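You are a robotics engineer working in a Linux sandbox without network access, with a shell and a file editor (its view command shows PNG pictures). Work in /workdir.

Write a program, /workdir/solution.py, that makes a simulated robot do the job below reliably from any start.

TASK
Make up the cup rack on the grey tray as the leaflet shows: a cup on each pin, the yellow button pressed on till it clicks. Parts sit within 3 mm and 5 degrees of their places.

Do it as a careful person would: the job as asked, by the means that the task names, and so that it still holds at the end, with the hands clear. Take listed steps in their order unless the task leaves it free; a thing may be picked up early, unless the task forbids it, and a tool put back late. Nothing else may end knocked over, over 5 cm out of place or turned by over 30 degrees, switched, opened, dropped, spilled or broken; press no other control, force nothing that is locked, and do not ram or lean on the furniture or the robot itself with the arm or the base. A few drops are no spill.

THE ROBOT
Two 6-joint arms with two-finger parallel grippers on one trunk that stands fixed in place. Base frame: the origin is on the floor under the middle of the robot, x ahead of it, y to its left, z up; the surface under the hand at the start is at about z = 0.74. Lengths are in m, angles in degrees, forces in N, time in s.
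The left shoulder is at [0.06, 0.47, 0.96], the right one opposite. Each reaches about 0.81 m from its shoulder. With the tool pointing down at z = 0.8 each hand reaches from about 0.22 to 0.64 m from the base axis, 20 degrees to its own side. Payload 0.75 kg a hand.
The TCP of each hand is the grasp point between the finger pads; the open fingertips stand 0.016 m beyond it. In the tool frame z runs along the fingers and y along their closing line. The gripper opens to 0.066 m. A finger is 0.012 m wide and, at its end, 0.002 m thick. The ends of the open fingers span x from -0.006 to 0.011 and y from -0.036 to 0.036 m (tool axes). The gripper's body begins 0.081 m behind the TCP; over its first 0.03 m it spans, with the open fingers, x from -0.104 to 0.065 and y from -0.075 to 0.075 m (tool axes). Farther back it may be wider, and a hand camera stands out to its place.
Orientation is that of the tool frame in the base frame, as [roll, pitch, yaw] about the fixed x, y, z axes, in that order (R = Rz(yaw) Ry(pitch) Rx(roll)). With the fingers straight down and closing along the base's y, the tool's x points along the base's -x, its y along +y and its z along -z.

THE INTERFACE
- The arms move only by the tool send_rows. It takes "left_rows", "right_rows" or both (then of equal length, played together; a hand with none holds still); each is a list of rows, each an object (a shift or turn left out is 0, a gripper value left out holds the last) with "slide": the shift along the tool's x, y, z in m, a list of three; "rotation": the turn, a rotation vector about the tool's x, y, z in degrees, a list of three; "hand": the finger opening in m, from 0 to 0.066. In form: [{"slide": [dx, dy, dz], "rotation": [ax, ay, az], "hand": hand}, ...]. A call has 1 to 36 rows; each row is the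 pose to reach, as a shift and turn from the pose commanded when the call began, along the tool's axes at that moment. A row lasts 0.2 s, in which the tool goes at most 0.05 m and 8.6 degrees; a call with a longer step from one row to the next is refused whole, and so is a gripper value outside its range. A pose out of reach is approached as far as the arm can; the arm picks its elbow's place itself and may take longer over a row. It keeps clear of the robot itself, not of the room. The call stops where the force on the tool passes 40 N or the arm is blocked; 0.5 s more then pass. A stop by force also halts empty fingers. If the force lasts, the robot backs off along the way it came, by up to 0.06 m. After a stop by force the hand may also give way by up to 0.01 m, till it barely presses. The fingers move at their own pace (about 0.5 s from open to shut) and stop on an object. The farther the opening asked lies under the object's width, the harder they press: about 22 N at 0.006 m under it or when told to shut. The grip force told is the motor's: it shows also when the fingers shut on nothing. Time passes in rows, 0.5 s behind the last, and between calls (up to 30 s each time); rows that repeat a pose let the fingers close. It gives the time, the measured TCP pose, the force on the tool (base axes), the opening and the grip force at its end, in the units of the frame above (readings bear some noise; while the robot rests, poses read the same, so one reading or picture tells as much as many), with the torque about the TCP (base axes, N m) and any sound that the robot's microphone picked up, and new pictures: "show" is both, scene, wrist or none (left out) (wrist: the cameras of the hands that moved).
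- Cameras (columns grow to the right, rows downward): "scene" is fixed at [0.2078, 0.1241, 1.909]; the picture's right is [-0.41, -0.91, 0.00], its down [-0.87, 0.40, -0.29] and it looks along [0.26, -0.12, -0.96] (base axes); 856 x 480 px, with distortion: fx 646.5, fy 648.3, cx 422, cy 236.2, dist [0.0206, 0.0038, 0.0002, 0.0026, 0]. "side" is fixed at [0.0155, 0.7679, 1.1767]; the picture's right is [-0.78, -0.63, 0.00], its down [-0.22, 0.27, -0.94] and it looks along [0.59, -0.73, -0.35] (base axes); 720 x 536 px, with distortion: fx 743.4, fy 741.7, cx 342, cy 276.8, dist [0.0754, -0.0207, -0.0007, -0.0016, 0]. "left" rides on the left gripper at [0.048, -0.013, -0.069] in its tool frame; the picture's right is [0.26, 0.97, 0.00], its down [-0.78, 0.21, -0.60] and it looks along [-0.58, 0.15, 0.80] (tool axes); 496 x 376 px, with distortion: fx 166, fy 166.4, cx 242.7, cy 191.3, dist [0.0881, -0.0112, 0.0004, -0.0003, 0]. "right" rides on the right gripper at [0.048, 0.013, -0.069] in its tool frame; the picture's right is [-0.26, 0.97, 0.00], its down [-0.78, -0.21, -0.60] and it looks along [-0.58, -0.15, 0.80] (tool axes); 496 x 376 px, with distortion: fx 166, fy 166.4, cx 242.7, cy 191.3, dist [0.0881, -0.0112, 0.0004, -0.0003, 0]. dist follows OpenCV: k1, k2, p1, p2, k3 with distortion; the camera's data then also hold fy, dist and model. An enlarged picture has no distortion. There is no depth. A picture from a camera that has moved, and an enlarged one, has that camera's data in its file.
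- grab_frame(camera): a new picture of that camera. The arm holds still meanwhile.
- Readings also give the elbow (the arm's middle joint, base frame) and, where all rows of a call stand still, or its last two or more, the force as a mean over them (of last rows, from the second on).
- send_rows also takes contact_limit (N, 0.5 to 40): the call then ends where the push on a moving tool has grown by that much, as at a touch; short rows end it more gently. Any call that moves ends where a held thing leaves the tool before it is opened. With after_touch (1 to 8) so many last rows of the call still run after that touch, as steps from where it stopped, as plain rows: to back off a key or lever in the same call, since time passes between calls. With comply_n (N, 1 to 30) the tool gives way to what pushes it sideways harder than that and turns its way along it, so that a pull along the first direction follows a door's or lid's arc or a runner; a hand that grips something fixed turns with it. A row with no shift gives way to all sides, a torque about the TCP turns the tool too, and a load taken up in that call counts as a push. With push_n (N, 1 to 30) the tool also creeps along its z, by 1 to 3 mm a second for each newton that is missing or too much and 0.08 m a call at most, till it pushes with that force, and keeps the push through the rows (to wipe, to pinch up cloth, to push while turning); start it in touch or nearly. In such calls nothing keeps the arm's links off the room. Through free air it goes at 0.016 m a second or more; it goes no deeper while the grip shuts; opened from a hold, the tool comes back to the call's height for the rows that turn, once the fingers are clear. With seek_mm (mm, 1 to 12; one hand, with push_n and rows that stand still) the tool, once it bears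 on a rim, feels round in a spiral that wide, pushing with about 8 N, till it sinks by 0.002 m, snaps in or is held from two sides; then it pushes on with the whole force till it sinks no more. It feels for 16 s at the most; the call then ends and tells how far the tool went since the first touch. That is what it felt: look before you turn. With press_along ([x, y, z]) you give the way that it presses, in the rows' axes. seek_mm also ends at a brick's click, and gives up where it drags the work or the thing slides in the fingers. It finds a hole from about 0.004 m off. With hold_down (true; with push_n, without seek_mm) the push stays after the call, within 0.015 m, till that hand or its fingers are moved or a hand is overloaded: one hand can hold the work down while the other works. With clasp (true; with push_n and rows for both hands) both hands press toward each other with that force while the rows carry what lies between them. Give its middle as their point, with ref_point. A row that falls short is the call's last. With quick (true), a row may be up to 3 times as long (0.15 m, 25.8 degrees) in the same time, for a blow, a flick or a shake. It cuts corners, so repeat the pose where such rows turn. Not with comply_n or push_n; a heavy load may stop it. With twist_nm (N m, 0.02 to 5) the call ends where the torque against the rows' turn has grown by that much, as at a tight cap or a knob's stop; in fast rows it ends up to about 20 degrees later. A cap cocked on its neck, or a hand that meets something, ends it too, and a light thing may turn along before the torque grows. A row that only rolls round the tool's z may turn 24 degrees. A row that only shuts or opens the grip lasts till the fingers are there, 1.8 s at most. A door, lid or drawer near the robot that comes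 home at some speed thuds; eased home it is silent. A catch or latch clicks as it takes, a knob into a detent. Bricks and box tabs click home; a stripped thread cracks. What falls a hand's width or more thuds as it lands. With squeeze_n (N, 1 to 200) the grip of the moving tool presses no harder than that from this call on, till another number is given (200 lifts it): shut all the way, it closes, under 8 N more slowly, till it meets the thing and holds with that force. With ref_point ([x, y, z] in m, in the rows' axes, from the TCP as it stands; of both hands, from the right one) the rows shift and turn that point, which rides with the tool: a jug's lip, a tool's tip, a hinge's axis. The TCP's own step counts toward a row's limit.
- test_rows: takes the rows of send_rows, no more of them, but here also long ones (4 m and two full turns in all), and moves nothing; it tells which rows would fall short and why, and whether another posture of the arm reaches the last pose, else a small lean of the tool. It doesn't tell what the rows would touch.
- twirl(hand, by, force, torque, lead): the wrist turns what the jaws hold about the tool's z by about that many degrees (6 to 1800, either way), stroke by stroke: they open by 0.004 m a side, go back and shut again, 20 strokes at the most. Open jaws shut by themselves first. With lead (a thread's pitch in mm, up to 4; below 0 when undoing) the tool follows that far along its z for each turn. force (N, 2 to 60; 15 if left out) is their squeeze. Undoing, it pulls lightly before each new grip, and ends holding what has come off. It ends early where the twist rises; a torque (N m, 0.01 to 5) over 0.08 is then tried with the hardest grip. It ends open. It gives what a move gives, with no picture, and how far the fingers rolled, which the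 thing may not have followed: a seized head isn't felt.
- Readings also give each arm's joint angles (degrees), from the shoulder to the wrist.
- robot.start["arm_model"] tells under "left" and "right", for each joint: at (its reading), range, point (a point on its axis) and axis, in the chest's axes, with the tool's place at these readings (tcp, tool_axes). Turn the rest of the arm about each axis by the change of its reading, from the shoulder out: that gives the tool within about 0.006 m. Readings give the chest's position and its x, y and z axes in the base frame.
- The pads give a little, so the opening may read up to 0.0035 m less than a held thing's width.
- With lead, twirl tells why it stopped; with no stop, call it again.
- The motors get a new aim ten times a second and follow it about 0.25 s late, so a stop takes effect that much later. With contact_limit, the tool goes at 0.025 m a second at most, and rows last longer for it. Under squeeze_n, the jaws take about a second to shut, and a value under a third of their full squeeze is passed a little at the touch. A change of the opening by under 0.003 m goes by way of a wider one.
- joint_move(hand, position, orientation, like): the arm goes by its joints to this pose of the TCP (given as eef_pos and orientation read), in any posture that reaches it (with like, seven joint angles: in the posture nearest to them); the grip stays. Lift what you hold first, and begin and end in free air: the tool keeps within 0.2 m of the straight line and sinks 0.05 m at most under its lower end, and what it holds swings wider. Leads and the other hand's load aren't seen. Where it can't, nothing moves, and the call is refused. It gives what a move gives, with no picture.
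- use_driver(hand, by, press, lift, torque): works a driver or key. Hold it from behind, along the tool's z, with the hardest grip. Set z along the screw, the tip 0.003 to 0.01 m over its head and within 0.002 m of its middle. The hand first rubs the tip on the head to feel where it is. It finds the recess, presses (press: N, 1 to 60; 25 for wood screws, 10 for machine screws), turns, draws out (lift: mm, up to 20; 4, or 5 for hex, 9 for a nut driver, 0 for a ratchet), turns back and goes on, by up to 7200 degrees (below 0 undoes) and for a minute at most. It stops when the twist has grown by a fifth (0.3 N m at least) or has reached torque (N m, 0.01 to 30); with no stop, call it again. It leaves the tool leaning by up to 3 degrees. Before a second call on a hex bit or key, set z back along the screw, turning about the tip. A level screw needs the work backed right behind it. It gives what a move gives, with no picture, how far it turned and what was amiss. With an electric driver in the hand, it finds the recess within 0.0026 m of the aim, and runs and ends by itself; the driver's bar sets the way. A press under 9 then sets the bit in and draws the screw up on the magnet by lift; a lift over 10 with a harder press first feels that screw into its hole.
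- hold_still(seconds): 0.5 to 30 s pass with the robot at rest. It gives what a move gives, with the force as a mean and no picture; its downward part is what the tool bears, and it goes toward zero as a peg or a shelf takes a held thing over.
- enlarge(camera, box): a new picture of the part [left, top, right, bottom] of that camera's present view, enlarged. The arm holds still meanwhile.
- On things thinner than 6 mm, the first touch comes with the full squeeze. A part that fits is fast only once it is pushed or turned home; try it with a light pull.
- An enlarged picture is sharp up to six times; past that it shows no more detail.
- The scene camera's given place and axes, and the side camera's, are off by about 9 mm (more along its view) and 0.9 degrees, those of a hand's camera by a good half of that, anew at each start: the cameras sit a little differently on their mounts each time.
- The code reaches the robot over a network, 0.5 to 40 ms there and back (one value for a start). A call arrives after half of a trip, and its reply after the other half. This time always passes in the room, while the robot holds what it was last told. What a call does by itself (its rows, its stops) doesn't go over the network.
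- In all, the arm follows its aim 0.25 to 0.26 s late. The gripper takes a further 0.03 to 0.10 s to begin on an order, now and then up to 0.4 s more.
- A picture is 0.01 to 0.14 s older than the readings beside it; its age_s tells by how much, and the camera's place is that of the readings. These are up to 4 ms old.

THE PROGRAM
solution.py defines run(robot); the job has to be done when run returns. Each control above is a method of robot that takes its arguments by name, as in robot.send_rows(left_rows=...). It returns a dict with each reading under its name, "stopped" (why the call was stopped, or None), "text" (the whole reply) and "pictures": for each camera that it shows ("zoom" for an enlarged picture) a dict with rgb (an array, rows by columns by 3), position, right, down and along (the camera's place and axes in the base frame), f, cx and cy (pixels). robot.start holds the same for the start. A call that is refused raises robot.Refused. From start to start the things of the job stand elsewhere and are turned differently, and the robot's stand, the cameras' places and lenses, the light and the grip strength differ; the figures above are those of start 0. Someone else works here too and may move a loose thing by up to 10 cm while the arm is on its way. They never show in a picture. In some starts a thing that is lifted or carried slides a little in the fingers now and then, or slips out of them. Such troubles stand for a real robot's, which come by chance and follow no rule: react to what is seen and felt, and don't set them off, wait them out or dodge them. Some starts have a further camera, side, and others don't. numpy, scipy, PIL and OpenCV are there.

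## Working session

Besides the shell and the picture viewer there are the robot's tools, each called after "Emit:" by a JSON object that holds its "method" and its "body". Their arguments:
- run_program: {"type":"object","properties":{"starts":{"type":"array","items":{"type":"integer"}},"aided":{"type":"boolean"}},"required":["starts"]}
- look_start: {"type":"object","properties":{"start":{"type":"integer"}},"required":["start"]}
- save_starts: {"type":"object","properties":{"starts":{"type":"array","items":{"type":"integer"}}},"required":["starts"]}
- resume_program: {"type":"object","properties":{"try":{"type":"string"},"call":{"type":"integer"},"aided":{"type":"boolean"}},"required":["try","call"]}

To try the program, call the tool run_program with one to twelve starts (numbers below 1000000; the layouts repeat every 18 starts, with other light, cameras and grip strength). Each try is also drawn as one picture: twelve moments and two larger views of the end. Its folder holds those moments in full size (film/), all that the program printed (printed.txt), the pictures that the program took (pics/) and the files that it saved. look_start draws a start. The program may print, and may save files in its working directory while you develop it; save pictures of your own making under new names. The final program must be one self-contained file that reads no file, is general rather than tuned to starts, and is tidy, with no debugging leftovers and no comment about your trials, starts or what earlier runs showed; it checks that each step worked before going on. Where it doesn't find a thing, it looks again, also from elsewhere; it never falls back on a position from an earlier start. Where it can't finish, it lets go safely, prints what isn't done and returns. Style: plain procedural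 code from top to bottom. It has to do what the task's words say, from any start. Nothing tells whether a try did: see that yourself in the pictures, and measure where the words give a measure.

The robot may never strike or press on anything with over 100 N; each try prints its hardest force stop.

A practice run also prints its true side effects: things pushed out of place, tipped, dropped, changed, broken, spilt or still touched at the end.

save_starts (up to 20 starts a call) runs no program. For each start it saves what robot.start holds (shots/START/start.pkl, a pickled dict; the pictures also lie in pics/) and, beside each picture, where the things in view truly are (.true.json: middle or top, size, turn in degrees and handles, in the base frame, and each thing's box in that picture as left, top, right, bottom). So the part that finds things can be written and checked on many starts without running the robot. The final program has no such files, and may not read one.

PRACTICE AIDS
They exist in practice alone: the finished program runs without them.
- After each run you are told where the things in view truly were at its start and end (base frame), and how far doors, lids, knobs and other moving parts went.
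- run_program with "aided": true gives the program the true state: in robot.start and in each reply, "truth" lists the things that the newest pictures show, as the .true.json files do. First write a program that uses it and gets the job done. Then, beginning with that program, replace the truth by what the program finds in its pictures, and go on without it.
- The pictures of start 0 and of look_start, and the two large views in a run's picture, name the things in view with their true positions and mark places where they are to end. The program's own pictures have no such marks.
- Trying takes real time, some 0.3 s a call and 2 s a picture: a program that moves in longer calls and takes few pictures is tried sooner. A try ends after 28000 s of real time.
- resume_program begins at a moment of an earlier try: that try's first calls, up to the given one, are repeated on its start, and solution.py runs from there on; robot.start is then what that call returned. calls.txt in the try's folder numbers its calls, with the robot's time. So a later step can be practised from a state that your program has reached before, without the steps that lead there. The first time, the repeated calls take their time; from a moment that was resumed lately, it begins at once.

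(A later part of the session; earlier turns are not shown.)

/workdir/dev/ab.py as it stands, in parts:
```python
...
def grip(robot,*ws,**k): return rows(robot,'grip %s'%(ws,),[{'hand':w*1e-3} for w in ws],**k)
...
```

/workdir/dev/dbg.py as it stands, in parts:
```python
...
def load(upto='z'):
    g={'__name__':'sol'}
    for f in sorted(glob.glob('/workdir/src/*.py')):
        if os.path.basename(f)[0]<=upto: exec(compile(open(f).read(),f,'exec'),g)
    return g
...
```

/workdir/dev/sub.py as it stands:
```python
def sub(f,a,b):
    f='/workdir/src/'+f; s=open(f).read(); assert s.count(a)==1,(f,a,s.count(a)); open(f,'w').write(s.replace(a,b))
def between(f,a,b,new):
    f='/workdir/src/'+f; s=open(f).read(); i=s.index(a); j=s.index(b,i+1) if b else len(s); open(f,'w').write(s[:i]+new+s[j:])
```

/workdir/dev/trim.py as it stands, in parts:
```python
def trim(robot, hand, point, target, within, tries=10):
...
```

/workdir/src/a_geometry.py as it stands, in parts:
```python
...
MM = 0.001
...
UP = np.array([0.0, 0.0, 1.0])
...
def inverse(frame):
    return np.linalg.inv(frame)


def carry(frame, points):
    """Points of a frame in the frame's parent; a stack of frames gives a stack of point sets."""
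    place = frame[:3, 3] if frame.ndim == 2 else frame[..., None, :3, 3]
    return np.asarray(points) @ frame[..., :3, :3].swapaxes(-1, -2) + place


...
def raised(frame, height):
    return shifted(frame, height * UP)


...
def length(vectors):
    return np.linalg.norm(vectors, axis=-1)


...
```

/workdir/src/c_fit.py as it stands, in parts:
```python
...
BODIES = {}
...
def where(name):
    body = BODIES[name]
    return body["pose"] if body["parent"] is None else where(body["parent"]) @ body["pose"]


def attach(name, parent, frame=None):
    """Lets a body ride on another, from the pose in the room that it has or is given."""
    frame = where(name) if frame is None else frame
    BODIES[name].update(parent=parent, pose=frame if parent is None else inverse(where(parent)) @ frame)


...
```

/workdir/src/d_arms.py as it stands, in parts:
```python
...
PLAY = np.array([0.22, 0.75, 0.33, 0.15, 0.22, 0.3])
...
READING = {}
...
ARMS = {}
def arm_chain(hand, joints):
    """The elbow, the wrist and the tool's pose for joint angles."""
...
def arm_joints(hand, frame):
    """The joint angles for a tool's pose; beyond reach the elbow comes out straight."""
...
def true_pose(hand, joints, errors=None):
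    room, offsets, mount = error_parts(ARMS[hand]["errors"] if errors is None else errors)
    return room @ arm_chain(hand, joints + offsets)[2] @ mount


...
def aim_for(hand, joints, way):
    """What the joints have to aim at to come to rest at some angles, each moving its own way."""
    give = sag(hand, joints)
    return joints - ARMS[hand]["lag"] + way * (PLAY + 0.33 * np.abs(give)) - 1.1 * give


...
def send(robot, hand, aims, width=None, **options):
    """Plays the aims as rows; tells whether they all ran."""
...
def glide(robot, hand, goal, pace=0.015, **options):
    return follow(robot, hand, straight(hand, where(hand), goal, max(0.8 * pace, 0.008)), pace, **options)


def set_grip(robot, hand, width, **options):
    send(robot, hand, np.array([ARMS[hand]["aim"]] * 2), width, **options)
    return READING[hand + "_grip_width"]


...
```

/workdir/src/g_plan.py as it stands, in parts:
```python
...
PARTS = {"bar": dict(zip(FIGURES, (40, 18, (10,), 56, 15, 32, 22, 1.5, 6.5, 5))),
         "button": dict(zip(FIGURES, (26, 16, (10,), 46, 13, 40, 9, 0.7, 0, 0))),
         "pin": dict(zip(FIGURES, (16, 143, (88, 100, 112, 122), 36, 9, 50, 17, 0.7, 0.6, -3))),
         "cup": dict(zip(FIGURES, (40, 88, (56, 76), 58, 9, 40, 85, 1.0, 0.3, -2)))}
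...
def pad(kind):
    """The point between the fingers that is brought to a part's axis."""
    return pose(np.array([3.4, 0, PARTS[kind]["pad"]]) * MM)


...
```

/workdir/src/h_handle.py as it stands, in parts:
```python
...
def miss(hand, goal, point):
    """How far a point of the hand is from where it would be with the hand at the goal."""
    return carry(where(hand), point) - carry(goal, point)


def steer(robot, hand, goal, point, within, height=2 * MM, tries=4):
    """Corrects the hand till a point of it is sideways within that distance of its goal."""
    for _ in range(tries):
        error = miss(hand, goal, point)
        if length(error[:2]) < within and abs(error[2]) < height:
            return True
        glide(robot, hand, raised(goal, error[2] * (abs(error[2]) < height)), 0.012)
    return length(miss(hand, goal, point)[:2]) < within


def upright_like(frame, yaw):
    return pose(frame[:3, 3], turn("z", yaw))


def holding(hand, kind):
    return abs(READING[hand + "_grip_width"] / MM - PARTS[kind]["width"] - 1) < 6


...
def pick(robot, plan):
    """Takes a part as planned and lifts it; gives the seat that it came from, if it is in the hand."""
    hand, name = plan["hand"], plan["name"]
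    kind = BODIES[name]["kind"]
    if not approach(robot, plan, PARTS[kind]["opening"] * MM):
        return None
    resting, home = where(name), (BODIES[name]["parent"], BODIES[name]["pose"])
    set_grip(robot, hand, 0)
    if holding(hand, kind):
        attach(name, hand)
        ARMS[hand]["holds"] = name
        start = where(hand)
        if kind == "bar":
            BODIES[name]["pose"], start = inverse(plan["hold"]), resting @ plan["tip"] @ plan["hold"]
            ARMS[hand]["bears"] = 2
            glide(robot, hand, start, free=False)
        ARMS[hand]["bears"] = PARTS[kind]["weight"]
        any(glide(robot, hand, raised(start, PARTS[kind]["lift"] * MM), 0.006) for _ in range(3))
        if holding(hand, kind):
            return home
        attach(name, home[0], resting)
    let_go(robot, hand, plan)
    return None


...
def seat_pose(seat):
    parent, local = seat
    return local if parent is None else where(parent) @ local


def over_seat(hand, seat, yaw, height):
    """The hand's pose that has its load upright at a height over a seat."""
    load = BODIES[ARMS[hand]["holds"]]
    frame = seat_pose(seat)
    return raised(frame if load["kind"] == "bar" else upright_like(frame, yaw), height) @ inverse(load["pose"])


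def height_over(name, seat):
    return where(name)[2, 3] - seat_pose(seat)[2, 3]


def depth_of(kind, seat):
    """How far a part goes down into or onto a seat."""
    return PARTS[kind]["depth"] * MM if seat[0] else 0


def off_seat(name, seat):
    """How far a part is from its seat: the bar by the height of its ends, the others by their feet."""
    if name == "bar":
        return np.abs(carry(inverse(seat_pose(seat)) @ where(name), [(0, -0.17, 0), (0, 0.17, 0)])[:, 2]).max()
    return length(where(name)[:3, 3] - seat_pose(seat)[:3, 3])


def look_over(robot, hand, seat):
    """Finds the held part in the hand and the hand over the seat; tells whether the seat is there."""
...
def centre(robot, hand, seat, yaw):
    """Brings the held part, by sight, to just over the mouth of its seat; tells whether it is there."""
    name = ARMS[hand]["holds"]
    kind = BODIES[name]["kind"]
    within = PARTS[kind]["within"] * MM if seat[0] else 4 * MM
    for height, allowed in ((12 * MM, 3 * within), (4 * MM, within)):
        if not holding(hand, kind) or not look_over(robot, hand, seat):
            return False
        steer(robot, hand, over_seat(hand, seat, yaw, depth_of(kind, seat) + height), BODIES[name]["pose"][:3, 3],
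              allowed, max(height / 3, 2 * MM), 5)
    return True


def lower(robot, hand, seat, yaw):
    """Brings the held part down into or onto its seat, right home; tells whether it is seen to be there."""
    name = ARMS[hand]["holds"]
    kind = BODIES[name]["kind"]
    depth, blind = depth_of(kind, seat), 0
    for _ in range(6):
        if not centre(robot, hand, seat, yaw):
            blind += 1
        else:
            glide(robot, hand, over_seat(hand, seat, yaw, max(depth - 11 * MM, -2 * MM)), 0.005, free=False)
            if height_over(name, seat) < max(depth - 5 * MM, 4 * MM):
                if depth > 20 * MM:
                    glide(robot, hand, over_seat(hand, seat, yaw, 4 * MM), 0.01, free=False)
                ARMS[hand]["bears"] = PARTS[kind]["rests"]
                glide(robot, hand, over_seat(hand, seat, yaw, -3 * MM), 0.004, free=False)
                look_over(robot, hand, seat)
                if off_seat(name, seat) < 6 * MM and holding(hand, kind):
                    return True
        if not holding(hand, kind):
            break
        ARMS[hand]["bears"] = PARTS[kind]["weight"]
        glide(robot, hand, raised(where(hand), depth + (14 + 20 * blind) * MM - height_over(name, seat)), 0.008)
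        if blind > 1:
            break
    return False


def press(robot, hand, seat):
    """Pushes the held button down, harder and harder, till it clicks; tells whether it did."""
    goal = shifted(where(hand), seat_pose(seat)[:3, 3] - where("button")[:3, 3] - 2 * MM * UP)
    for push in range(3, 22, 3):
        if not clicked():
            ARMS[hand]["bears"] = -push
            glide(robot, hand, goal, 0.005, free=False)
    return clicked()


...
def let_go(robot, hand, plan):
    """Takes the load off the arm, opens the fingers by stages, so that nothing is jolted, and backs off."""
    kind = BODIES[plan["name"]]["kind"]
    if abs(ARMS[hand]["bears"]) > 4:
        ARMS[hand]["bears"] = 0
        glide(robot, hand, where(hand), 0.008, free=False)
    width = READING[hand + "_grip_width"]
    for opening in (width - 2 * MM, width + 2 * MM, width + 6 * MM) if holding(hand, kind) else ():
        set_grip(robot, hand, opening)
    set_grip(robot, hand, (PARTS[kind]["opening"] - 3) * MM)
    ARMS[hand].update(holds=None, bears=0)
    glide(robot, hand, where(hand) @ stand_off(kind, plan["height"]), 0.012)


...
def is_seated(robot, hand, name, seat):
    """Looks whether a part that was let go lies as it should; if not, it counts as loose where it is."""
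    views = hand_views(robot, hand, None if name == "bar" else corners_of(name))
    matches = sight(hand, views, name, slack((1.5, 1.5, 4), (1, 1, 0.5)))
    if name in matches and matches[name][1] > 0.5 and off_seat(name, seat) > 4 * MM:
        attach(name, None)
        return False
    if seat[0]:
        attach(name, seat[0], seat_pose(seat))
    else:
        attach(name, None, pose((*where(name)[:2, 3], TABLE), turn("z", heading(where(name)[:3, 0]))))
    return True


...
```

```bash
cd /workdir; cat dev/harness.py dev/xs.py dev/x5.py dev/dbg.py dev/sum.sh dev/pv.py dev/sub.py dev/build.py; ls; ls runs 2>/dev/null | tail -5
```

```text
# ======== development harness (not part of the final program)
import pickle as _pk, time as _tm, copy as _cp, os as _os, traceback as _tb
np.set_printoptions(precision=1,suppress=True,linewidth=220)
_T=open('trace.txt','w'); _S=[]; _N={'pic':0,'loc':0,'call':0}; _os.makedirs('ov',exist_ok=True); _t0=_tm.time()
def say(*a): print('[%d c%d %.0fs]'%(_N['loc'],_N['call'],_tm.time()-_t0),*a,file=_T,flush=True)
def _six(T): s=untwist(T); return np.r_[s[:3]*1e3,np.degrees(s[3:])]
def _overlay(view,names,s=1.5):
    im=np.clip(view['image'][:,:,::-1]*1.5,0,255).astype('u1'); im=cv2.resize(im,None,fx=s,fy=s,interpolation=cv2.INTER_CUBIC); im=cv2.copyMakeBorder(im,0,max(0,570-len(im)),0,0,0)[:570]
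    for n in names:
        rows=samples(view,n)
        if not len(rows): continue
        _,px,nr,sg=in_image(view,inverse(where(view['camera']))@where(n),rows); off,cl=find_edges(view,px,nr,sg,1.5)
        for p,o,c in zip(px,off,cl):
            x,y=np.round((p+.5)*s-.5).astype(int); im[max(y,0):y+2,max(x,0):x+2]=(0,255,0) if c>.2 and abs(o)<1 else (0,200,255) if c>.2 else (0,0,255)
    return im
_mv=make_view
def make_view(picture,camera):
    v=_mv(picture,camera); _N['pic']+=1; v['id']=_N['pic']
    _pk.dump((dict(picture,rgb=cv2.imencode('.png',picture['rgb'],[16,1])[1]),camera),open('ov/p%03d.pkl'%v['id'],'wb')); return v
_loc=locate
def locate(views,names,free,*a,**k):
    _N['loc']+=1; _S.append((_N['loc'],_cp.deepcopy(BODIES),_cp.deepcopy(ARMS),[v['id'] for v in views],names,free,a,k)); b=next(iter(free)); P=BODIES[b]['pose']
    m,left=_loc(views,names,free,*a,**k); _S[-1]+=({n:BODIES[n]['pose'] for n in free},)
    say('  locate',b,'%.2f'%overall(m),'step',_six(inverse(P)@BODIES[b]['pose']),'sd',np.sqrt(np.diag(left))*np.r_[[1e3]*3,[57.3]*3],' '.join('%s:%d/%.1f'%(n,*q) for n,q in m.items()))
    return m,left
class _Robot:
    def __init__(s,r): s._r=r
    def __getattr__(s,n):
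        f=getattr(s._r,n)
        if n in('start','Refused'): return f
        def call(**k):
            r=f(**k); _N['call']+=1
            if n not in('grab_frame','enlarge'):
                h=k.get('hand') or ('left' if 'left_rows' in k else 'right'); opt={a:b for a,b in k.items() if a[-4:]!='rows'}
                if n=='send_rows': opt['n']=len(k[h+'_rows'])
                if n=='joint_move': opt={}
                extra=[l for l in r['text'].split('\n') if l.split(':')[0] not in r and l.strip()]
                say('   ',n,h[0],opt,'t%.0f'%r['time'],np.array(r[h+'_eef_pos'])*1e3,'F',r[h+'_wrist_force'],'w%.1f'%(r[h+'_grip_width']*1e3),r[h+'_grip_force'],(r['stopped'] or '')[:150],{a:b for a,b in r.items() if a not in s._r.start and 'mean force' not in a and 'allow a turn' not in a and 'stop' not in a} or '',extra or '')
            return r
        return call
_F=[]; _fo=follow
def follow(robot,hand,path,*a,**k):
    arm=ARMS[hand]; b=(arm['joints'],arm['way'],arm['lag']); r=_fo(robot,hand,path,*a,**k); G=true_pose(hand,path[-1]); P=BODIES[arm['holds']]['pose'][:3,3] if arm['holds'] else np.zeros(3)
    _F.append((hand,b,path[-1],arm['joints'],arm_joints(hand,arm['aim']),arm['way'],arm['holds'],k.get('free',True),r,arm['bears'],READING[hand+'_wrist_force']))
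    say('      err',(carry(where(hand),P)-carry(G,P))*1e3,'dq',(arm['joints']-path[-1])*10,'q',arm['joints'].round(0),'way',arm['way'].astype(int)); return r
def _wrap(name,before=None,after=None):
    f=globals().get(name)
    if f is None: return
    def w(*a,**k):
        if before: say('>>',name,before(*a,**k))
        r=f(*a,**k)
        if after: say('<<',name,after(r,*a,**k))
        return r
    globals()[name]=w
def _plan(p): return ' '.join('%s=%s'%(k,('%.1f'%v if isinstance(v,float) else v)) for k,v in p.items() if k in('name','hand','cost','lean','height','turn'))+(' seat %s %s'%(p['seat'][0],p['seat'][1][:3,3]*1e3) if 'seat' in p else '')
_wrap('try_plan',lambda r,p:_plan(p),lambda x,r,p:(x,p.get('name')))
_wrap('slide_bar',lambda r,p:_plan(p),lambda x,r,p:(x,_six(inverse(p['end'])@where('bar'))))
_wrap('approach',None,lambda x,*a:x); _wrap('pick',None,lambda x,*a:bool(x)); _wrap('press',None,lambda x,*a:(x,SOUNDS))
_wrap('centre',None,lambda x,*a:x)
_sl=see_load
def see_load(hand,views):
    n=ARMS[hand]['holds']; P=BODIES[n]['pose']; r=_sl(hand,views); d=_six(inverse(P)@BODIES[n]['pose'])
    if not r or abs(d[2])>2.5 or np.abs(d[3:5]).max()>5: say('<< SLID',n,r,d[:5])
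    return r
_wrap('travel',None,lambda x,r,h,*a:(x,h))
_wrap('lower',None,lambda x,r,h,seat,y:(x,_six(inverse(seat_pose(seat))@where(ARMS[h]['holds']))[:5]))
_wrap('off_seat',None,lambda x,n,seat:'%s %.1f %s'%(n,x*1e3,_six(inverse(seat_pose(seat))@where(n))[:5]))
_wrap('look_with_hand',None,lambda x,r,h,s:(x,h,s))
_wrap('find',None,lambda x,v,n,f:(n,'lost' if lost(n) else where(n)[:2,3]*1e3))
_fit=fit; _L={}
def fit(views,names,*a,**k):
    r=_fit(views,names,*a,**k); _L['m']=r[0]; return r
_sh=shows; _SH=[]
def shows(view,name,*a):
    r=_sh(view,name,*a); _SH.append('%s:%d/%.2f%s'%(name,*_L['m'][name],'' if r else '!!')); return r
_lfa=look_from_above
def look_from_above(robot):
    _SH.clear(); v=_lfa(robot); _N['loc']+=1; _S.append((_N['loc'],_cp.deepcopy(BODIES),_cp.deepcopy(ARMS),[v['id']],[n for n in standing() if n!='stand'],{},(),{},{}))
    say('== survey',' '.join(_SH),'LOST',[n for n in BODIES if lost(n)]); return v
_run=run
def run(robot):
    try: _run(_Robot(robot))
    except Exception: say(_tb.format_exc()); raise
    finally: _pk.dump(_S,open('states.pkl','wb')); _pk.dump((BODIES,ARMS,_F),open('end.pkl','wb'))
import pickle, time
np.set_printoptions(precision=1,suppress=True,linewidth=200)
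class Stop(Exception): pass
class Timed:
    def __init__(s,r): s._r=r; s.log=[]; s.t=r.start.get('time'); s.n=0
    def __getattr__(s,n):
        f=getattr(s._r,n)
        if n in('start','Refused'): return f
        def call(**k):
            t=time.time(); r=f(**k); dt=time.time()-t; s.n+=1
            if 'time' in r:
                if n=='send_rows' and s.t: s.log.append(dt/max(r['time']-s.t,.5))
                s.t=r['time']
            return r
        return call
    def rates(s):
        o=' '.join('%.1f'%x for x in s.log); s.log=[]; return o
def restore(robot,run,number):
    e=[s for s in pickle.load(open('/workdir/runs/%s/states.pkl'%run,'rb')) if s[0]==number][0]
    BODIES.update(e[1]); ARMS.update(e[2])
    for n,p in e[-1].items(): BODIES[n]['pose']=p
    r=Timed(robot); take(r.hold_still(seconds=0.5)); return r
def pins(robot):
    T=sorted([t for t in robot.grab_frame(camera='scene')['truth'] if t['name']=='mandrel pin'],key=lambda t:t['centre'][1])
    return [t['tilt'] for t in T]
def calm(robot,hand,label,n=5):
    send(robot,hand,np.array([ARMS[hand]['aim']]*n)); a=robot.log[-1]; print(robot.n,label,robot.rates(),flush=True)
    if a>1.7:
        send(robot,hand,np.array([ARMS[hand]['aim']]*10)); p=pins(robot); print('   ?',robot.rates(),p)
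        if sum(p)>6: raise Stop
def run(robot):
    try: test(robot)
    except Stop: print('JITTER')
def yaws(robot):
    T=sorted([t for t in robot.grab_frame(camera='scene')['truth'] if t['name']=='mandrel pin'],key=lambda t:t['centre'][1])
    return np.array([t['yaw'] for t in T]),sum(t['tilt'] for t in T)
def lean_of(hand,name,seat):
    a=seat_pose(seat)[:3,:3].T@where(name)[:3,2]; y=unit(seat_pose(seat)[:3,:3].T@where(hand)[:3,1]*(1,1,0)); return np.degrees([a@np.cross(y,UP),a@y])
def test(robot):
    robot=restore(robot,'027_start109',90); h='right'; name=ARMS[h]['holds']; seat=('bar',pose((0,0.14,.001))); arm=ARMS[h]
    yaw=heading(where(name)[:3,0]); P=pad('pin')[:3,3]
    G=over_seat(h,seat,yaw,0); Y=yaws(robot)[0]
    st=lambda: '%s'%(miss(h,G,P)*1e3)
    for k in range(24):
        arm['bears']=0.6; glide(robot,h,raised(G,7*MM),0.006); arm['bears']=-1
        glide(robot,h,raised(G,-3*MM),0.003,free=False); look_over(robot,h,seat); l0=lean_of(h,name,seat)
        pt=carry(BODIES[name]['pose'],(0,0,.088)); log=trim(robot,h,pt,carry(where(name),(0,0,.017))*.5+seat_pose(seat)[:3,3]*.5,0.45*MM)
        look_over(robot,h,seat); l=lean_of(h,name,seat); z=height_over(name,seat)*1e3; b=where(h)[:3,3]
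        set_grip(robot,h,0,squeeze_n=1); robot.rates(); set_grip(robot,h,0.0195); c=(where(h)[:3,3]-b)*1e3; set_grip(robot,h,0.033)
        y,t=yaws(robot); print(robot.n,l0,log,'lean',l,'z%.1f'%z,'|',c,robot.rates(),'dyaw',wrapped(y-Y).astype(int),flush=True); Y=y
        if t>6: raise Stop
        arm['bears']=0; steer(robot,h,G,P,1.3*MM,1.5*MM); attach(name,h,upright_like(seat_pose(seat),yaw)); set_grip(robot,h,0,squeeze_n=200)
import numpy as np, cv2, glob, pickle, sys, os
np.set_printoptions(precision=2,suppress=True,linewidth=200)
def load(upto='z'):
    g={'__name__':'sol'}
    for f in sorted(glob.glob('/workdir/src/*.py')):
        if os.path.basename(f)[0]<=upto: exec(compile(open(f).read(),f,'exec'),g)
    return g
def overlay(g,view,names,s=2,reach=1.5,gain=1.5):
    im=np.clip(view['image'][:,:,::-1]*gain,0,255).astype('u1'); im=cv2.resize(im,None,fx=s,fy=s,interpolation=cv2.INTER_CUBIC)
    for n in names:
        rows=g['samples'](view,n)
        if not len(rows): continue
        _,px,nr,sg=g['in_image'](view,g['inverse'](g['where'](view['camera']))@g['where'](n),rows)
        off,cl=g['find_edges'](view,px,nr,sg,reach)
        for p,o,c in zip(px,off,cl):
            col=(0,255,0) if c>.2 and abs(o)<1 else (0,200,255) if c>.2 else (0,0,255)
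            x,y=np.round((p+.5)*s-.5).astype(int); im[max(y,0):y+(2 if s>1 else 1),max(x,0):x+(2 if s>1 else 1)]=col
    return im
def replay(g,run,k,after=False):
    """restores the state before locate number k; gives views,names,free,args"""
    S=pickle.load(open(f'/workdir/runs/{run}/states.pkl','rb')); _,B,A,ids,names,free,a,kw,*post=[s for s in S if s[0]==k][0]
    if after:
        for n,p in post[0].items(): B[n]['pose']=p
    g['BODIES'].clear(); g['BODIES'].update(B); g['ARMS'].clear(); g['ARMS'].update(A); V=[]
    for i in ids:
        p,c=pickle.load(open(f'/workdir/runs/{run}/ov/p%03d.pkl'%i,'rb')); p['rgb']=cv2.imdecode(p['rgb'],1); V.append(g['make_view'](p,c))
    return V,names,free,a,kw
def six(g,T): s=g['untwist'](T); return np.r_[s[:3]*1e3,np.degrees(s[3:])]
#!/bin/sh
# one line per step
grep "try_plan\|<< lower\|<< approach F\|travel (F\|centre F\|slide_bar\|LOST \['\|<< press\|SLID\|stopped in\|out of reach" /workdir/runs/$1/trace.txt | sed -E 's/== survey.*LOST/LOST/; s/array//; s/ +send_rows.*(stopped in row [0-9]+|out of reach)(.{0,40}).*/\1\2/; s/np.True_/True/; s/cost=//; s/hand=//; s/name=//; s/height=/h/; s/lean=/l/; s/ turn=[-0-9.]+//; s/  +/ /g' | awk '/>> /{printf "\n%s %s ",$1,$2} {sub(/^\[[0-9]+ c[0-9]+ [0-9]+s\] (<<|>>)? ?(try_plan )?/,""); printf "%s | ", $0}' | cut -c1-${2:-260}; echo
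# usage: pv.py run id [id...] -> raw pictures (ov/pNNN) ; id may be Lk for those of locate k
import pickle,sys,cv2,numpy as np
run=sys.argv[1]; S=None; ids=[]
for a in sys.argv[2:]:
    if a[0]=='L':
        S=S or pickle.load(open(f'/workdir/runs/{run}/states.pkl','rb')); k,*off=a[1:].split('+'); v=[s for s in S if s[0]==int(k)][0][3]
        ids+=[v[0]+int(off[0])] if off else v
    else: ids.append(int(a))
I=[]
for i in ids:
    p,c=pickle.load(open(f'/workdir/runs/{run}/ov/p%03d.pkl'%i,'rb')); im=cv2.imdecode(p['rgb'],1)[:,:,::-1].copy(); s=min(800/im.shape[1],520/im.shape[0]); im=cv2.resize(im,None,fx=s,fy=s,interpolation=cv2.INTER_CUBIC)
    im=np.clip(im*(160/max(np.percentile(im,85),30)),0,255).astype('u1')
    im=cv2.copyMakeBorder(im,0,520-len(im),0,800-im.shape[1],0); cv2.putText(im,str(i),(5,25),0,.9,(0,0,255),2); I.append(im)
I+=[I[0]*0]*(len(I)%2); cv2.imwrite('/workdir/dev/a.png',np.vstack([np.hstack(I[k:k+2]) for k in range(0,len(I),2)])); print(ids)
def sub(f,a,b):
    f='/workdir/src/'+f; s=open(f).read(); assert s.count(a)==1,(f,a,s.count(a)); open(f,'w').write(s.replace(a,b))
def between(f,a,b,new):
    f='/workdir/src/'+f; s=open(f).read(); i=s.index(a); j=s.index(b,i+1) if b else len(s); open(f,'w').write(s[:i]+new+s[j:])
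import sys,glob,os
# usage: build.py [upto] [extra files...]
upto=sys.argv[1] if len(sys.argv)>1 else 'z'
s=''.join(open(f).read() for f in sorted(glob.glob('/workdir/src/*.py')) if os.path.basename(f)[0]<=upto)
for f in sys.argv[2:]: s+='\n'+open(f).read()
open('/workdir/solution.py','w').write(s.rstrip()+'\n'); compile(s,'solution.py','exec'); print(len(s.splitlines()),'lines')
__pycache__
dev
pics
runs
shots
solution.py
src
start0
033_start109
034_start109
035_start109
036_start109
037_start109
```

```bash
cd /workdir; ls runs/027_start123 runs/027_start123/film | head -40; cat dev/cups.py; python3 dev/cups.py pin 027_start109 027_start110 027_start115 027_start118 027_start120 027_start123 027_start125 027_start126 | cut -c1-200 | head -70
```

```text
runs/027_start123:
calls.txt
end.pkl
film
film.png
ov
pics
printed.txt
solution.py
states.pkl
trace.txt

runs/027_start123/film:
00_0s.png
01_48s.png
02_116s.png
03_180s.png
04_263s.png
05_397s.png
06_555s.png
07_673s.png
08_800s.png
09_962s.png
10_1151s.png
11_1310s.png
import re,sys
for run in sys.argv[2:]:
    L=open(f'/workdir/runs/{run}/trace.txt').read().split('\n')
    on=False
    for i,l in enumerate(L):
        if '>> try_plan' in l:
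            on=('name='+sys.argv[1] in l) and 'seat None' not in l
            head=re.sub(r'.*hand=(.).*name=(\S+ ?\d?) height=(\d+) lean=(\d+).*seat (.*)\[.*',r'\1 \2 l\4 \5',l)
        if on and '<< centre True' in l:
            t=int(re.search(r' (\d+)s\]',l)[1]); out=[]
            e=[x for x in L[i-3:i] if ' err' in x]
            if e: out.append('e0'+re.sub(r'\s+',' ',re.search(r'err (\[.*?\])',e[-1])[1]))
            for m in L[i+1:i+40]:
                t2=int(re.search(r' (\d+)s\]',m)[1])
                if 'send_rows' in m: out.append('n%s:%ds'%(re.search(r"'n': (\d+)",m)[1],t2-t))
                if ' err' in m: out[-1]+=re.sub(r'\s+',' ',re.search(r'err (\[.*?\])',m)[1])
                if 'locate '+sys.argv[1] in m: out.append('slid'+re.sub(r'\s+',' ',re.search(r'step (\[\s*\S+\s+\S+\s+\S+)',m)[1])+']')
                t=t2
                if 'try_plan' in m or 'centre' in m: break
            print(run[-2:],re.search(r'c\d+',l)[0],head,' '.join(out)[:190])
09 c115 r pin 3 l20 bar  e0[-0.2 0.3 0.4] n5:1s[ 0.4 0.4 -0.6] n7:2s[-0.3 0.1 1.1] slid[ 0.1 0. 0.2] n2:1s n2:1s n2:1s n2:1s n13:2s[-0.8 -1.3 2.4]
09 c149 r pin 2 l20 bar  e0[-0.2 -0.3 0.1] n5:2s[-0.2 0.1 0.2] n7:2s[0.5 0.2 1.9] slid[-0.6 -0.2 0.2] n2:1s n2:1s n2:1s n2:1s n13:1s[-1.4 -2.3 1.5]
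09 c186 r pin 5 l20 bar  e0[1. 0.6 0.9] n8:2s[ 5.1 2.4 11.2] n5:3s[-1.9 -2. -1.2] slid[ 0.6 -1.8 0.3] n4:1s[-1.4 1.1 0.3] slid[ 0.3 -0.1 0.1] slid[-3.1 1.4 -1.3] n4:1s[2.1 2. 1.4] n2:1s[-0.3 -2.4 -0.5
09 c198 r pin 5 l20 bar  e0[ 0.2 -0. -1.9] n5:2s[5.5 2.5 9.9] n4:1s[-0.4 -1.6 0.5] slid[-3.2 0.2 0.2] n3:1s[1.3 1.3 1.4] n3:1s[0.3 0.2 0.7] slid[-0. -0. -0.] n2:1s[0.9 0.9 1.2] n3:2s[-2.5 -1. -2. ] n2
09 c211 r pin 5 l20 bar  e0[-0.5 1.1 -0.9] n6:2s[2.2 0.4 0.5] n7:2s[ 2. -0.4 2.3] slid[-1.8 0.4 0.1] n2:1s n2:1s n2:1s n2:1s n12:1s[ 2.3 -0.4 3.8]
09 c247 r pin 4 l20 bar  e0[-0.2 0.1 -0.9] n6:2s[1.2 0.7 1.6] n7:4s[ 1. -0.6 1.8] slid[-1.1 0.5 0.2] n2:2s n2:2s n2:1s n2:1s n13:2s[-1.6 -0.4 2.3]
09 c283 r pin 1 l20 bar  e0[-0.5 0.1 0.4] n8:2s[1.1 0.1 4.6] n7:5s[ 0.4 -0.9 1.8] slid[ 0.2 0.5 0.2] n2:2s n2:2s n2:2s n2:0s n12:2s[-1. 1.6 5.8]
10 c133 l pin 3 l20 bar  e0[-1.4 -2.3 2.2] n8:1s[ 1.6 -0.1 0.1] n7:2s[1.1 0.6 1.1] slid[-0.8 0.3 0.2] n2:1s n2:1s n2:1s n2:1s n13:2s[0.6 1.8 1.6]
10 c169 l pin 2 l33 bar  e0[ 0.1 0.3 -0.3] n5:2s[ 0.6 -0.5 0.7] n7:2s[-2. 0.3 2.2] slid[ 1.5 -2.4 0.1] n2:1s n2:2s n2:1s n2:0s n12:2s[-0.8 0.6 4. ]
10 c208 l pin 5 l37 bar  e0[0.5 0.1 1. ] n5:1s[ 0.1 -0.7 0.2] n7:3s[0.8 0.1 2.4] slid[-0.6 0.6 0.1] n2:1s n2:2s n2:1s n2:1s n12:1s[-0.1 -0.5 4.6]
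10 c250 l pin 1 l41 bar  e0[-0.1 0.7 0.4] n8:5s[ 0.7 -0.7 0.3] n7:3s[ 1.6 -0.3 2.5] slid[-0.5 1.2 0.] n2:2s n2:2s n2:0s n2:1s n12:3s[ 2.9 -0.5 4.9]
10 c295 r pin 4 l33 bar  e0[-1.3 -0.8 -3.3] n6:3s[-0.6 -1.9 -0.8] n9:4s[-0.9 -2.3 2.1] slid[ 2.3 0.9 0.2] n2:2s n2:1s n2:1s n2:1s n12:2s[1.1 0.9 6.2]
15 c140 r pin 5 l20 bar  e0[-0.1 0.2 -0.6] n5:1s[0. 0.5 0.1] n7:2s[0.9 0.7 1.7] slid[-1. -0.2 0.2] n2:3s n2:1s n2:1s n2:0s n13:2s[0.2 0. 3.3]
15 c175 r pin 3 l20 bar  e0[-0.1 0.6 -0.3] n6:2s[ 0.4 -0.1 1. ] n7:4s[-0.8 -0.5 1.9] slid[ 1.9 0.5 0.4] n2:2s n2:2s n2:0s n2:1s n13:2s[-0.6 -2. 4.6]
15 c208 r pin 4 l20 bar  e0[0.2 0. 0.1] n5:2s[ 0.3 -0.3 0.4] n7:2s[ 1.1 -0.7 1.5] slid[-0.7 0.1 0.3] n2:4s n2:1s n2:1s n2:1s n13:3s[ 1.1 -1.3 3.4]
15 c249 r pin 2 l27 bar  e0[-2.2 -1.9 -4.3] n6:3s[1.9 1.7 3.5] n8:3s[1.5 1.2 1.4] slid[-2.4 -0.2 0.2] n2:3s n2:1s n2:1s n2:1s n13:2s[ 3. -1.4 5.8]
15 c289 r pin 1 l20 bar  e0[-0.7 1.2 2.1] n8:2s[3.2 7.4 9.7] n5:2s[-0.2 -1.7 -3.2] slid[-5.3 0.3 0.5] slid[-0. 0. 0.] n3:1s[-0.7 2.8 0.5] n2:2s[ 0. -2.2 -0.1] n3:1s[-0.5 1.2 3. ] n3:1s[2.1 0. 0.4] n3:
15 c300 r pin 1 l20 bar  e0[ 0.4 0.8 -0.4] n6:2s[0.4 0.9 2.5] n7:3s[-0.5 0.4 2. ] slid[ 0.2 -0.2 0.1] n2:3s n2:3s n2:1s n2:1s n12:2s[-0.9 1.2 4.7]
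18 c126 r pin 5 l20 bar  e0[1.1 1.3 1.5] n8:2s[ 1.3 1. -0.2] n7:2s[0.5 0.5 0.9] slid[ 0.9 -0.5 0.2] n2:1s n2:2s n2:0s n2:1s n13:2s[ 0. -1.1 4.1]
18 c163 r pin 3 l12 bar  e0[ 0.6 0.3 -0.1] n5:2s[0.7 0.8 0.8] n7:2s[0.4 0.5 1.2] slid[-0.3 0.2 0.1] n2:1s n2:2s n2:1s n2:0s n13:2s[-0.1 1.6 2.8]
18 c203 r pin 4 l33 bar  e0[1.6 0.1 1.5] n6:3s[3.4 4.8 9.9] n5:2s[-2. 0.2 -0.6] slid[-0.2 -1.1 0.] n3:1s[-1.3 1. -3.3] slid[ 0. -0. -0.] n3:1s[0.4 2. 5.1] n2:1s[1. 1.4 1.6] n3:1s[-0.1 -2.6 -1.8] n3:2s
18 c215 r pin 4 l33 bar  e0[-1. 0.5 -2. ] n6:2s[-0.2 0.2 2.9] n8:4s[-0.8 0.2 2.4] slid[ 0.2 -0.2 -0.] n2:1s n2:2s n2:1s n2:0s n12:3s[-0.5 2.5 5.9]
18 c251 r pin 2 l20 bar  e0[ 0.6 -0.4 -0.5] n5:2s[1.3 2.1 0.8] n7:4s[1.3 2.5 1.8] slid[-2.5 -0.4 0.2] n2:2s n2:1s n2:1s n2:1s n13:2s[1.6 0.4 1.5]
18 c290 r pin 1 l20 bar  e0[ 0.7 -2.1 -1.9] n6:2s[0.3 1.1 3.5] n7:3s[-1. 0.3 1.9] slid[ 0.9 -0. 0.1] n2:2s n2:1s n2:2s n2:1s n12:2s[-1.3 1.2 4. ]
20 c187 r pin 5 l20 bar  e0[-1.3 -1.1 0.7] n6:2s[ 0.3 0.1 -2.3] n7:1s[0.3 0.4 1.7] slid[-0.8 -0.1 0.1] n2:1s n2:2s n2:0s n2:1s n12:2s[-0.6 1.5 4. ]
20 c227 l pin 5 l20 bar  e0[-1.4 -1.9 -0.1] n6:1s[ 1.7 -0.7 1.6] n7:2s[ 1.2 -0.9 1. ] slid[-0.8 1.1 0.3] n2:1s n2:1s n2:1s n2:1s n13:2s[-0.1 0.6 2.3]
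20 c267 r pin 3 l20 bar  e0[-0.3 -1.1 -0.4] n5:1s[ 0.5 0.3 -0.2] n7:2s[-0.1 0.5 1.5] slid[ 0.4 -0.4 0.1] n2:2s n2:1s n2:1s n2:0s n13:3s[-0.8 0.4 3.7]
20 c306 r pin 2 l33 bar  e0[-0.7 -1. 0.1] n6:2s[ 4.2 2.6 10.2] n5:2s[ 0.5 -1.5 -3.1] slid[-1.2 -0. 0.] n3:1s[1.7 1.4 0.9] n2:1s[-2.8 0.6 -0.6] n3:1s[2.3 0.8 6.5] n3:1s[-0.4 -0.1 -1.7] slid[ 0. -0. 0.]
20 c321 r pin 2 l33 bar  e0[-0.1 -0.6 2.5] n8:3s[2.2 1.3 3.9] n8:3s[0.9 0.3 2.1] slid[-1.2 0.1 0.1] n2:2s n2:1s n2:1s n2:0s n13:3s[2.5 0.1 4.1]
20 c360 r pin 4 l20 bar  e0[-0.3 -0.8 -0.5] n6:2s[1.3 1.1 2. ] n7:3s[0.6 0.6 1.5] slid[-1.1 0. 0.1] n2:3s n2:2s n2:1s n2:2s n12:1s[0.1 0.6 5.1]
20 c398 r pin 1 l20 bar  e0[ 0.3 0.2 -1.8] n6:3s[0.8 0.7 2.8] n7:5s[0.2 0.5 1.4] slid[-0.7 -0.1 0.1] n2:4s n2:3s n2:0s n2:1s n12:3s[0.4 1.2 5.2]
23 c119 r pin 5 l20 bar  e0[-0.1 -0.3 -1.3] n5:2s[-0.2 -0.4 1.4] n7:2s[-0.4 -0.7 1.6] slid[ 0.7 0.4 0.3] n2:2s n2:1s n2:1s n2:1s n13:2s[-0.1 1.9 3.7]
23 c157 r pin 3 l20 bar  e0[-2.4 -1.8 -1.6] n6:2s[0.7 0.6 2.3] n7:2s[-1.5 -0.6 2.2] slid[ 2. 1. 0.2] n2:2s n2:1s n2:1s n2:0s n14:2s[-0.1 -1.1 2.1]
23 c190 r pin 4 l20 bar  e0[-0.4 0.4 1.4] n7:2s[ 0.2 -0.3 0.5] n7:3s[1.7 0.6 1.8] slid[-1.7 1. 0.3] n2:3s n2:1s n2:2s n2:1s n13:2s[1.6 0. 2.7]
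23 c227 r pin 2 l27 bar  e0[3.1 0.6 1. ] n8:3s[4.9 1.9 9.9] n5:2s[-3.3 -3.5 -6. ] slid[-1.3 -0.9 0.] n3:2s[3. 0.3 1. ] n2:0s[-0.9 -1.7 -0.5] slid[-0. 0. -0.] n3:1s[ 0.9 -2.2 -0.3] n3:1s[1.3 0.8 0.7] n
23 c240 r pin 2 l27 bar  e0[3.2 1.8 3.5] n6:2s[4.3 5.2 9.7] n5:3s[-1.4 0.9 -1.8] slid[-1.8 -1. 0.1] n3:1s[-1.2 2.2 -1.3] n2:1s[0.1 0.5 0.2] slid[-0. -0. -0.] n3:1s[0.3 2.4 5.7] n2:1s[0.3 0.8 1.1] n3:2
23 c253 r pin 2 l27 bar  e0[ 0.6 -1.1 0.1] n8:2s[ 0.8 -0.2 1.5] n8:4s[-0. -0.3 2.1] slid[ 0.2 0.3 0.1] n2:3s n2:1s n2:1s n2:1s n13:3s[0.3 0.9 6. ]
23 c291 r pin 1 l20 bar  e0[-0.1 -1.2 0.8] n6:3s[1.4 1.8 1.9] n7:3s[1.2 1.7 2. ] slid[-2.2 0.2 0.2] n2:3s n2:2s n2:0s n2:2s n12:2s[1.4 0.4 4.8]
25 c327 l pin 3 l33 bar  e0[0.6 0.3 0.3] n6:2s[ 0.9 -0.1 -0.9] n7:2s[ 1.5 -1. 2.5] slid[-1.2 1.2 0.1] slid[-1.2 1.2 0.1] slid[-1.2 1.2 0.1] n2:2s n2:2s n2:1s n2:1s n12:2s[ 0.9 -0.4 4.7]
25 c369 l pin 2 l47 bar  e0[ 1.4 -1.1 1.3] n6:2s[0.3 0.3 0.6] n6:3s[ 1.1 -0.4 2.9] slid[ 0.3 0.7 0.] slid[ 0.3 0.7 0.] slid[ 0.3 0.7 0.] n2:5s n2:2s n2:0s n2:1s n12:2s[ 0.9 1.5 -0.2]
25 c404 r pin 5 l33 bar  e0[ 0.4 0.1 -0.2] n6:3s[0.3 0. 1.3] n6:2s[-0.4 -0.5 2.1] slid[ 0.1 -0.2 0.] n2:3s n2:2s n2:0s n2:1s n12:2s[ 0.6 -0.9 3.7]
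25 c439 l pin 5 l27 bar  e0[ 0.4 -0.2 -0.1] n5:2s[ 0.1 -0. 0.3] n7:3s[ 0.8 -0.1 2. ] slid[ 0.2 0.5 0.1] n2:1s n2:3s n2:1s n2:0s n12:2s[-0.8 -1.2 2.5]
25 c477 r pin 4 l44 bar  e0[-0.5 0.2 3.1] n8:2s[ 3. 5. 10.3] n5:3s[-3.3 0.3 -2.7] slid[-2. -0.2 0.1] n3:1s[ 0.8 0.2 -1.4] slid[-0.4 -0. 0.] n2:1s[-0.9 0.8 1.7] n2:1s[ 0.2 -0.1 -1.4]
25 c486 r pin 4 l44 bar  e0[ 0.2 -0.1 -1.4] n6:1s[ 2.3 3.3 10.6] n5:2s[-0.3 -3.5 -2.5] slid[ 0. 0. -0.] slid[-0. -0. -0.] n3:2s[0.2 1.3 3.3] n3:1s[ 0.8 0.4 -2. ] n3:0s[ 0.6 -0.9 0.5] n2:2s[ 1.6 -0.1 2
25 c497 r pin 4 l44 bar  e0[1.1 0.8 0.4] n8:2s[-0.3 -0.1 0.5] n9:3s[-0.7 -1. 3.2] slid[ 1.2 -0.1 0.] n2:3s n2:1s n2:1s n2:1s n15:1s[-0.1 -0.5 5.3]
25 c536 r pin 1 l33 bar  e0[ 0.4 0.5 -0.5] n6:1s[1.3 1.2 3.7] n8:3s[-0.9 -0.6 2. ] slid[ 1.1 -0. 0.1] n2:2s n2:2s n2:0s n2:2s n13:3s[0.4 0.5 6.4]
26 c201 r pin 3 l20 bar  e0[ 0.1 -1.1 0. ] n8:2s[0.5 1.2 2.1] n7:3s[0.8 0.6 2. ] slid[-1. -0.5 0.1] n2:1s n2:1s n2:1s n2:1s n12:1s[0.6 0.3 4.8]
26 c241 l pin 3 l20 bar  e0[ 0.9 -0.7 0.5] n6:1s[ 6.6 -1.8 9.2] n4:1s[ 0.5 2.1 -1.4] slid[-2.8 2.6 0.2] n3:1s[ 1.4 -0.4 1.7] slid[-0. 0. 0.] n4:1s[ 0.2 -1.5 0.6] n3:1s[-1.2 2.9 -1.9] n3:2s[-1.5 -1.6 -
26 c253 l pin 3 l20 bar  e0[-0.7 1.1 -0.7] n5:2s[ 0.9 -0.4 2.6] n7:2s[0.1 0.7 1.5] slid[-0.3 -0.4 0.2] n2:1s n2:1s n2:1s n2:1s n12:1s[ 1.9 -0.4 5.1]
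26 c286 r pin 5 l20 bar  e0[0.6 0.2 0.3] n5:2s[0.3 1. 0.6] n7:2s[-0.6 0.4 2.2] slid[ 0.5 0.3 0.1] n2:1s n2:1s n2:1s n2:1s n12:2s[ 0.9 -1.5 3.8]
26 c325 r pin 4 l33 bar  e0[-0.9 -2.1 -1.6] n6:2s[0.5 1.4 3.5] n8:3s[1.4 0.9 2.3] slid[-1.9 -0.8 0.1] n2:1s n2:3s n2:1s n2:1s n12:3s[-0.8 0.7 4.3]
26 c359 r pin 2 l20 bar  e0[ 0.1 0.3 -1. ] n5:3s[-0.2 0.7 -0.6] n7:4s[0.5 1.5 1.5] slid[-1.5 -0.4 0.2] n2:3s n2:3s n2:2s n2:1s n12:2s[-1. 2. 3.2]
26 c399 r pin 1 l20 bar  e0[-1.1 -0.5 -3.2] n5:2s[0.2 1.1 2.8] n7:4s[0.2 0.4 2.1] slid[-0.7 -0.1 0.2] n2:2s n2:2s n2:3s n2:0s n12:2s[-0.5 0.8 5. ]
```

```bash
cd /workdir/dev; cat > e1.py <<'EOF'
from sub import *
between('h_handle.py','def steer(','def upright_like','''def trim(robot, hand, point, target, within):
    """Brings a point of the hand sideways to a target, by small steps of the two joints that follow most finely."""
    arm, pair = ARMS[hand], np.eye(6)[[0, 4]]
    for _ in range(10):
        places = carry(true_pose(hand, arm["joints"] + np.vstack([0.01 * pair, np.zeros(6)])), [point])[:, 0, :2]
        error, rates = target[:2] - places[2], (places[:2] - places[2]) / 0.01
        if length(error) < within or not arm["aim known"]:
            break
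        step = np.clip(np.linalg.solve(rates @ rates.T + (0.6 * MM) ** 2 * np.eye(2), rates @ error), -1, 1)
        step *= np.abs(step) > (0.025, 0.07)
        way = np.r_[np.sign(step[0]) or arm["way"][0], arm["way"][1:]]
        aim = arm_joints(hand, arm["aim"]) + 0.8 * step @ pair + (way - arm["way"]) * PLAY
        send(robot, hand, arm_chain(hand, np.array([aim] * 2))[2])
        arm.update(way=way, lag=arm["lag"] + (aim_for(hand, arm["joints"], way) - aim) * pair.sum(0))


def steer(robot, hand, goal, point, within, height=2 * MM):
    """Takes the hand to a pose, with one point of it sideways within that distance of where it should be."""
    for _ in range(3):
        glide(robot, hand, goal, 0.012)
        error = miss(hand, goal, point)
        if abs(error[2]) < height and length(error[:2]) < 5 * MM:
            break
    trim(robot, hand, point, carry(goal, point), within)


''')
sub('h_handle.py','''              allowed, max(height / 3, 2 * MM), 5)''','''              allowed, 2 * MM + height / 4)''')
between('h_handle.py','def lower(','def press(','''def slip_on(robot, hand, seat, yaw):
    """Lets a cup down its pin to just over the flange, without leaning on the pin; tells whether it got there."""
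    name = ARMS[hand]["holds"]
    for height in (40 * MM, 6 * MM):
        inside = (depth_of("cup", seat) - height) / 2 * UP
        steer(robot, hand, over_seat(hand, seat, yaw, height), carry(BODIES[name]["pose"], inside), MM, 6 * MM)
        look_over(robot, hand, seat)
    trim(robot, hand, carry(BODIES[name]["pose"], inside), seat_pose(seat)[:3, 3], MM)
    return off_seat(name, seat) < 15 * MM


def set_down(robot, hand, seat, yaw):
    """Rests the held part lightly in or on its seat; tells whether it is seen to be there."""
    name = ARMS[hand]["holds"]
    kind = BODIES[name]["kind"]
    if depth_of(kind, seat) > 20 * MM:
        glide(robot, hand, over_seat(hand, seat, yaw, 4 * MM), 0.01, free=False)
    ARMS[hand]["bears"] = PARTS[kind]["rests"]
    glide(robot, hand, over_seat(hand, seat, yaw, -3 * MM), 0.003, free=False)
    look_over(robot, hand, seat)
    return off_seat(name, seat) < 6 * MM


def lower(robot, hand, seat, yaw):
    """Brings the held part down into or onto its seat; tells whether it is seen to be there."""
    name = ARMS[hand]["holds"]
    kind = BODIES[name]["kind"]
    depth, blind = depth_of(kind, seat), 0
    finish = slip_on if kind == "cup" and seat[0] else set_down
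    for _ in range(6):
        if not centre(robot, hand, seat, yaw):
            blind += 1
        else:
            glide(robot, hand, over_seat(hand, seat, yaw, max(depth - 11 * MM, -2 * MM)), 0.005, free=False)
            if height_over(name, seat) < max(depth - 5 * MM, 4 * MM) and finish(robot, hand, seat, yaw) \\
                    and holding(hand, kind):
                return True
        if not holding(hand, kind):
            break
        ARMS[hand]["bears"] = PARTS[kind]["weight"]
        glide(robot, hand, raised(where(hand), depth + (14 + 20 * blind) * MM - height_over(name, seat)), 0.008)
        if blind > 1:
            break
    return False


def plumb(robot, hand, seat):
    """A pin that is let go aslant rocks back and shakes the rack; so it is first set quite upright in a light grip."""
    name = ARMS[hand]["holds"]
    set_grip(robot, hand, 0, squeeze_n=1)
    for _ in range(3):
        look_over(robot, hand, seat)
        held = carry(BODIES[name]["pose"], (inverse(BODIES[name]["pose"]) @ pad("pin"))[2, 3] * UP)
        mouth = (carry(where(name), depth_of("pin", seat) * UP) + seat_pose(seat)[:3, 3]) / 2
        if length((carry(where(hand), held) - mouth)[:2]) < 0.7 * MM:
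            break
        trim(robot, hand, held, mouth, 0.45 * MM)


''')
between('h_handle.py','''    width = READING[hand + "_grip_width"]
    for opening''','''    ARMS[hand].update(holds=None''','''    if holding(hand, kind):
        set_grip(robot, hand, set_grip(robot, hand, 0, squeeze_n=1) + 4 * MM)
    set_grip(robot, hand, (PARTS[kind]["opening"] - 3) * MM, squeeze_n=200)
''')
sub('h_handle.py','''    attach(name, seat[0], seat_pose(seat))
    let_go(''','''    if BODIES[name]["kind"] == "pin":
        plumb(robot, hand, seat)
    attach(name, seat[0], seat_pose(seat))
    let_go(''')
sub('g_plan.py','17, 0.7, 0.6, -3)','17, 0.6, 0.6, -1)')
EOF
python3 e1.py; cd ..; python3 dev/build.py z dev/harness.py; python3 dev/pv.py 027_start123 $(ls runs/027_start123/ov | tail -1 | sed 's/p//;s/.pkl//') >/dev/null; for r in 123 125 126 111 121 119 124; do echo $r $(grep -c "== survey" runs/027_start$r/trace.txt) $(grep "== survey" runs/027_start$r/trace.txt | tail -1 | sed -E 's/== survey.*LOST/LOST/'); done; cat runs/027_start123/printed.txt | tail -5
```

```text
1891 lines
123 22 [192 c713 1521s] LOST ['cup 3']
125 28 [328 c1025 2086s] LOST ['cup 1']
126 28 [274 c1014 2073s] LOST ['cup 3']
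111 20 [197 c697 1621s] LOST ['pin 3', 'pin 4']
121 17 [158 c586 1291s] LOST ['pin 2', 'pin 4']
119 22 [229 c869 1937s] LOST ['pin 4', 'cup 4', 'pin 5']
124 23 [223 c813 1960s] LOST ['cup 3', 'pin 4', 'cup 4', 'pin 5']
Not done: 1 x cup not in place.
```

```bash
cd /workdir; python3 dev/pv.py 027_start123 L192 > /dev/null; python3 - <<'EOF'
import pickle,cv2,numpy as np
I=[]
for r,k in (('123',192),('125',328),('126',274),('111',197),('119',229),('124',223)):
    S=pickle.load(open(f'/workdir/runs/027_start{r}/states.pkl','rb')); i=[s for s in S if s[0]==k][0][3][0]
    p,c=pickle.load(open(f'/workdir/runs/027_start{r}/ov/p%03d.pkl'%i,'rb')); im=cv2.imdecode(p['rgb'],1)[:,:,::-1].copy(); print(r,i,c,im.shape)
    im=np.clip(im*(170/max(np.percentile(im,85),30)),0,255).astype('u1'); cv2.putText(im,r,(5,25),0,.9,(0,0,255),2); I.append(im)
cv2.imwrite('dev/a.png',np.vstack([np.hstack(I[k:k+2]) for k in range(0,6,2)]))
EOF
```

```text
123 328 scene camera (480, 856, 3)
125 492 scene camera (480, 856, 3)
126 485 scene camera (480, 856, 3)
111 344 scene camera (480, 856, 3)
119 434 scene camera (480, 856, 3)
124 367 scene camera (480, 856, 3)
```

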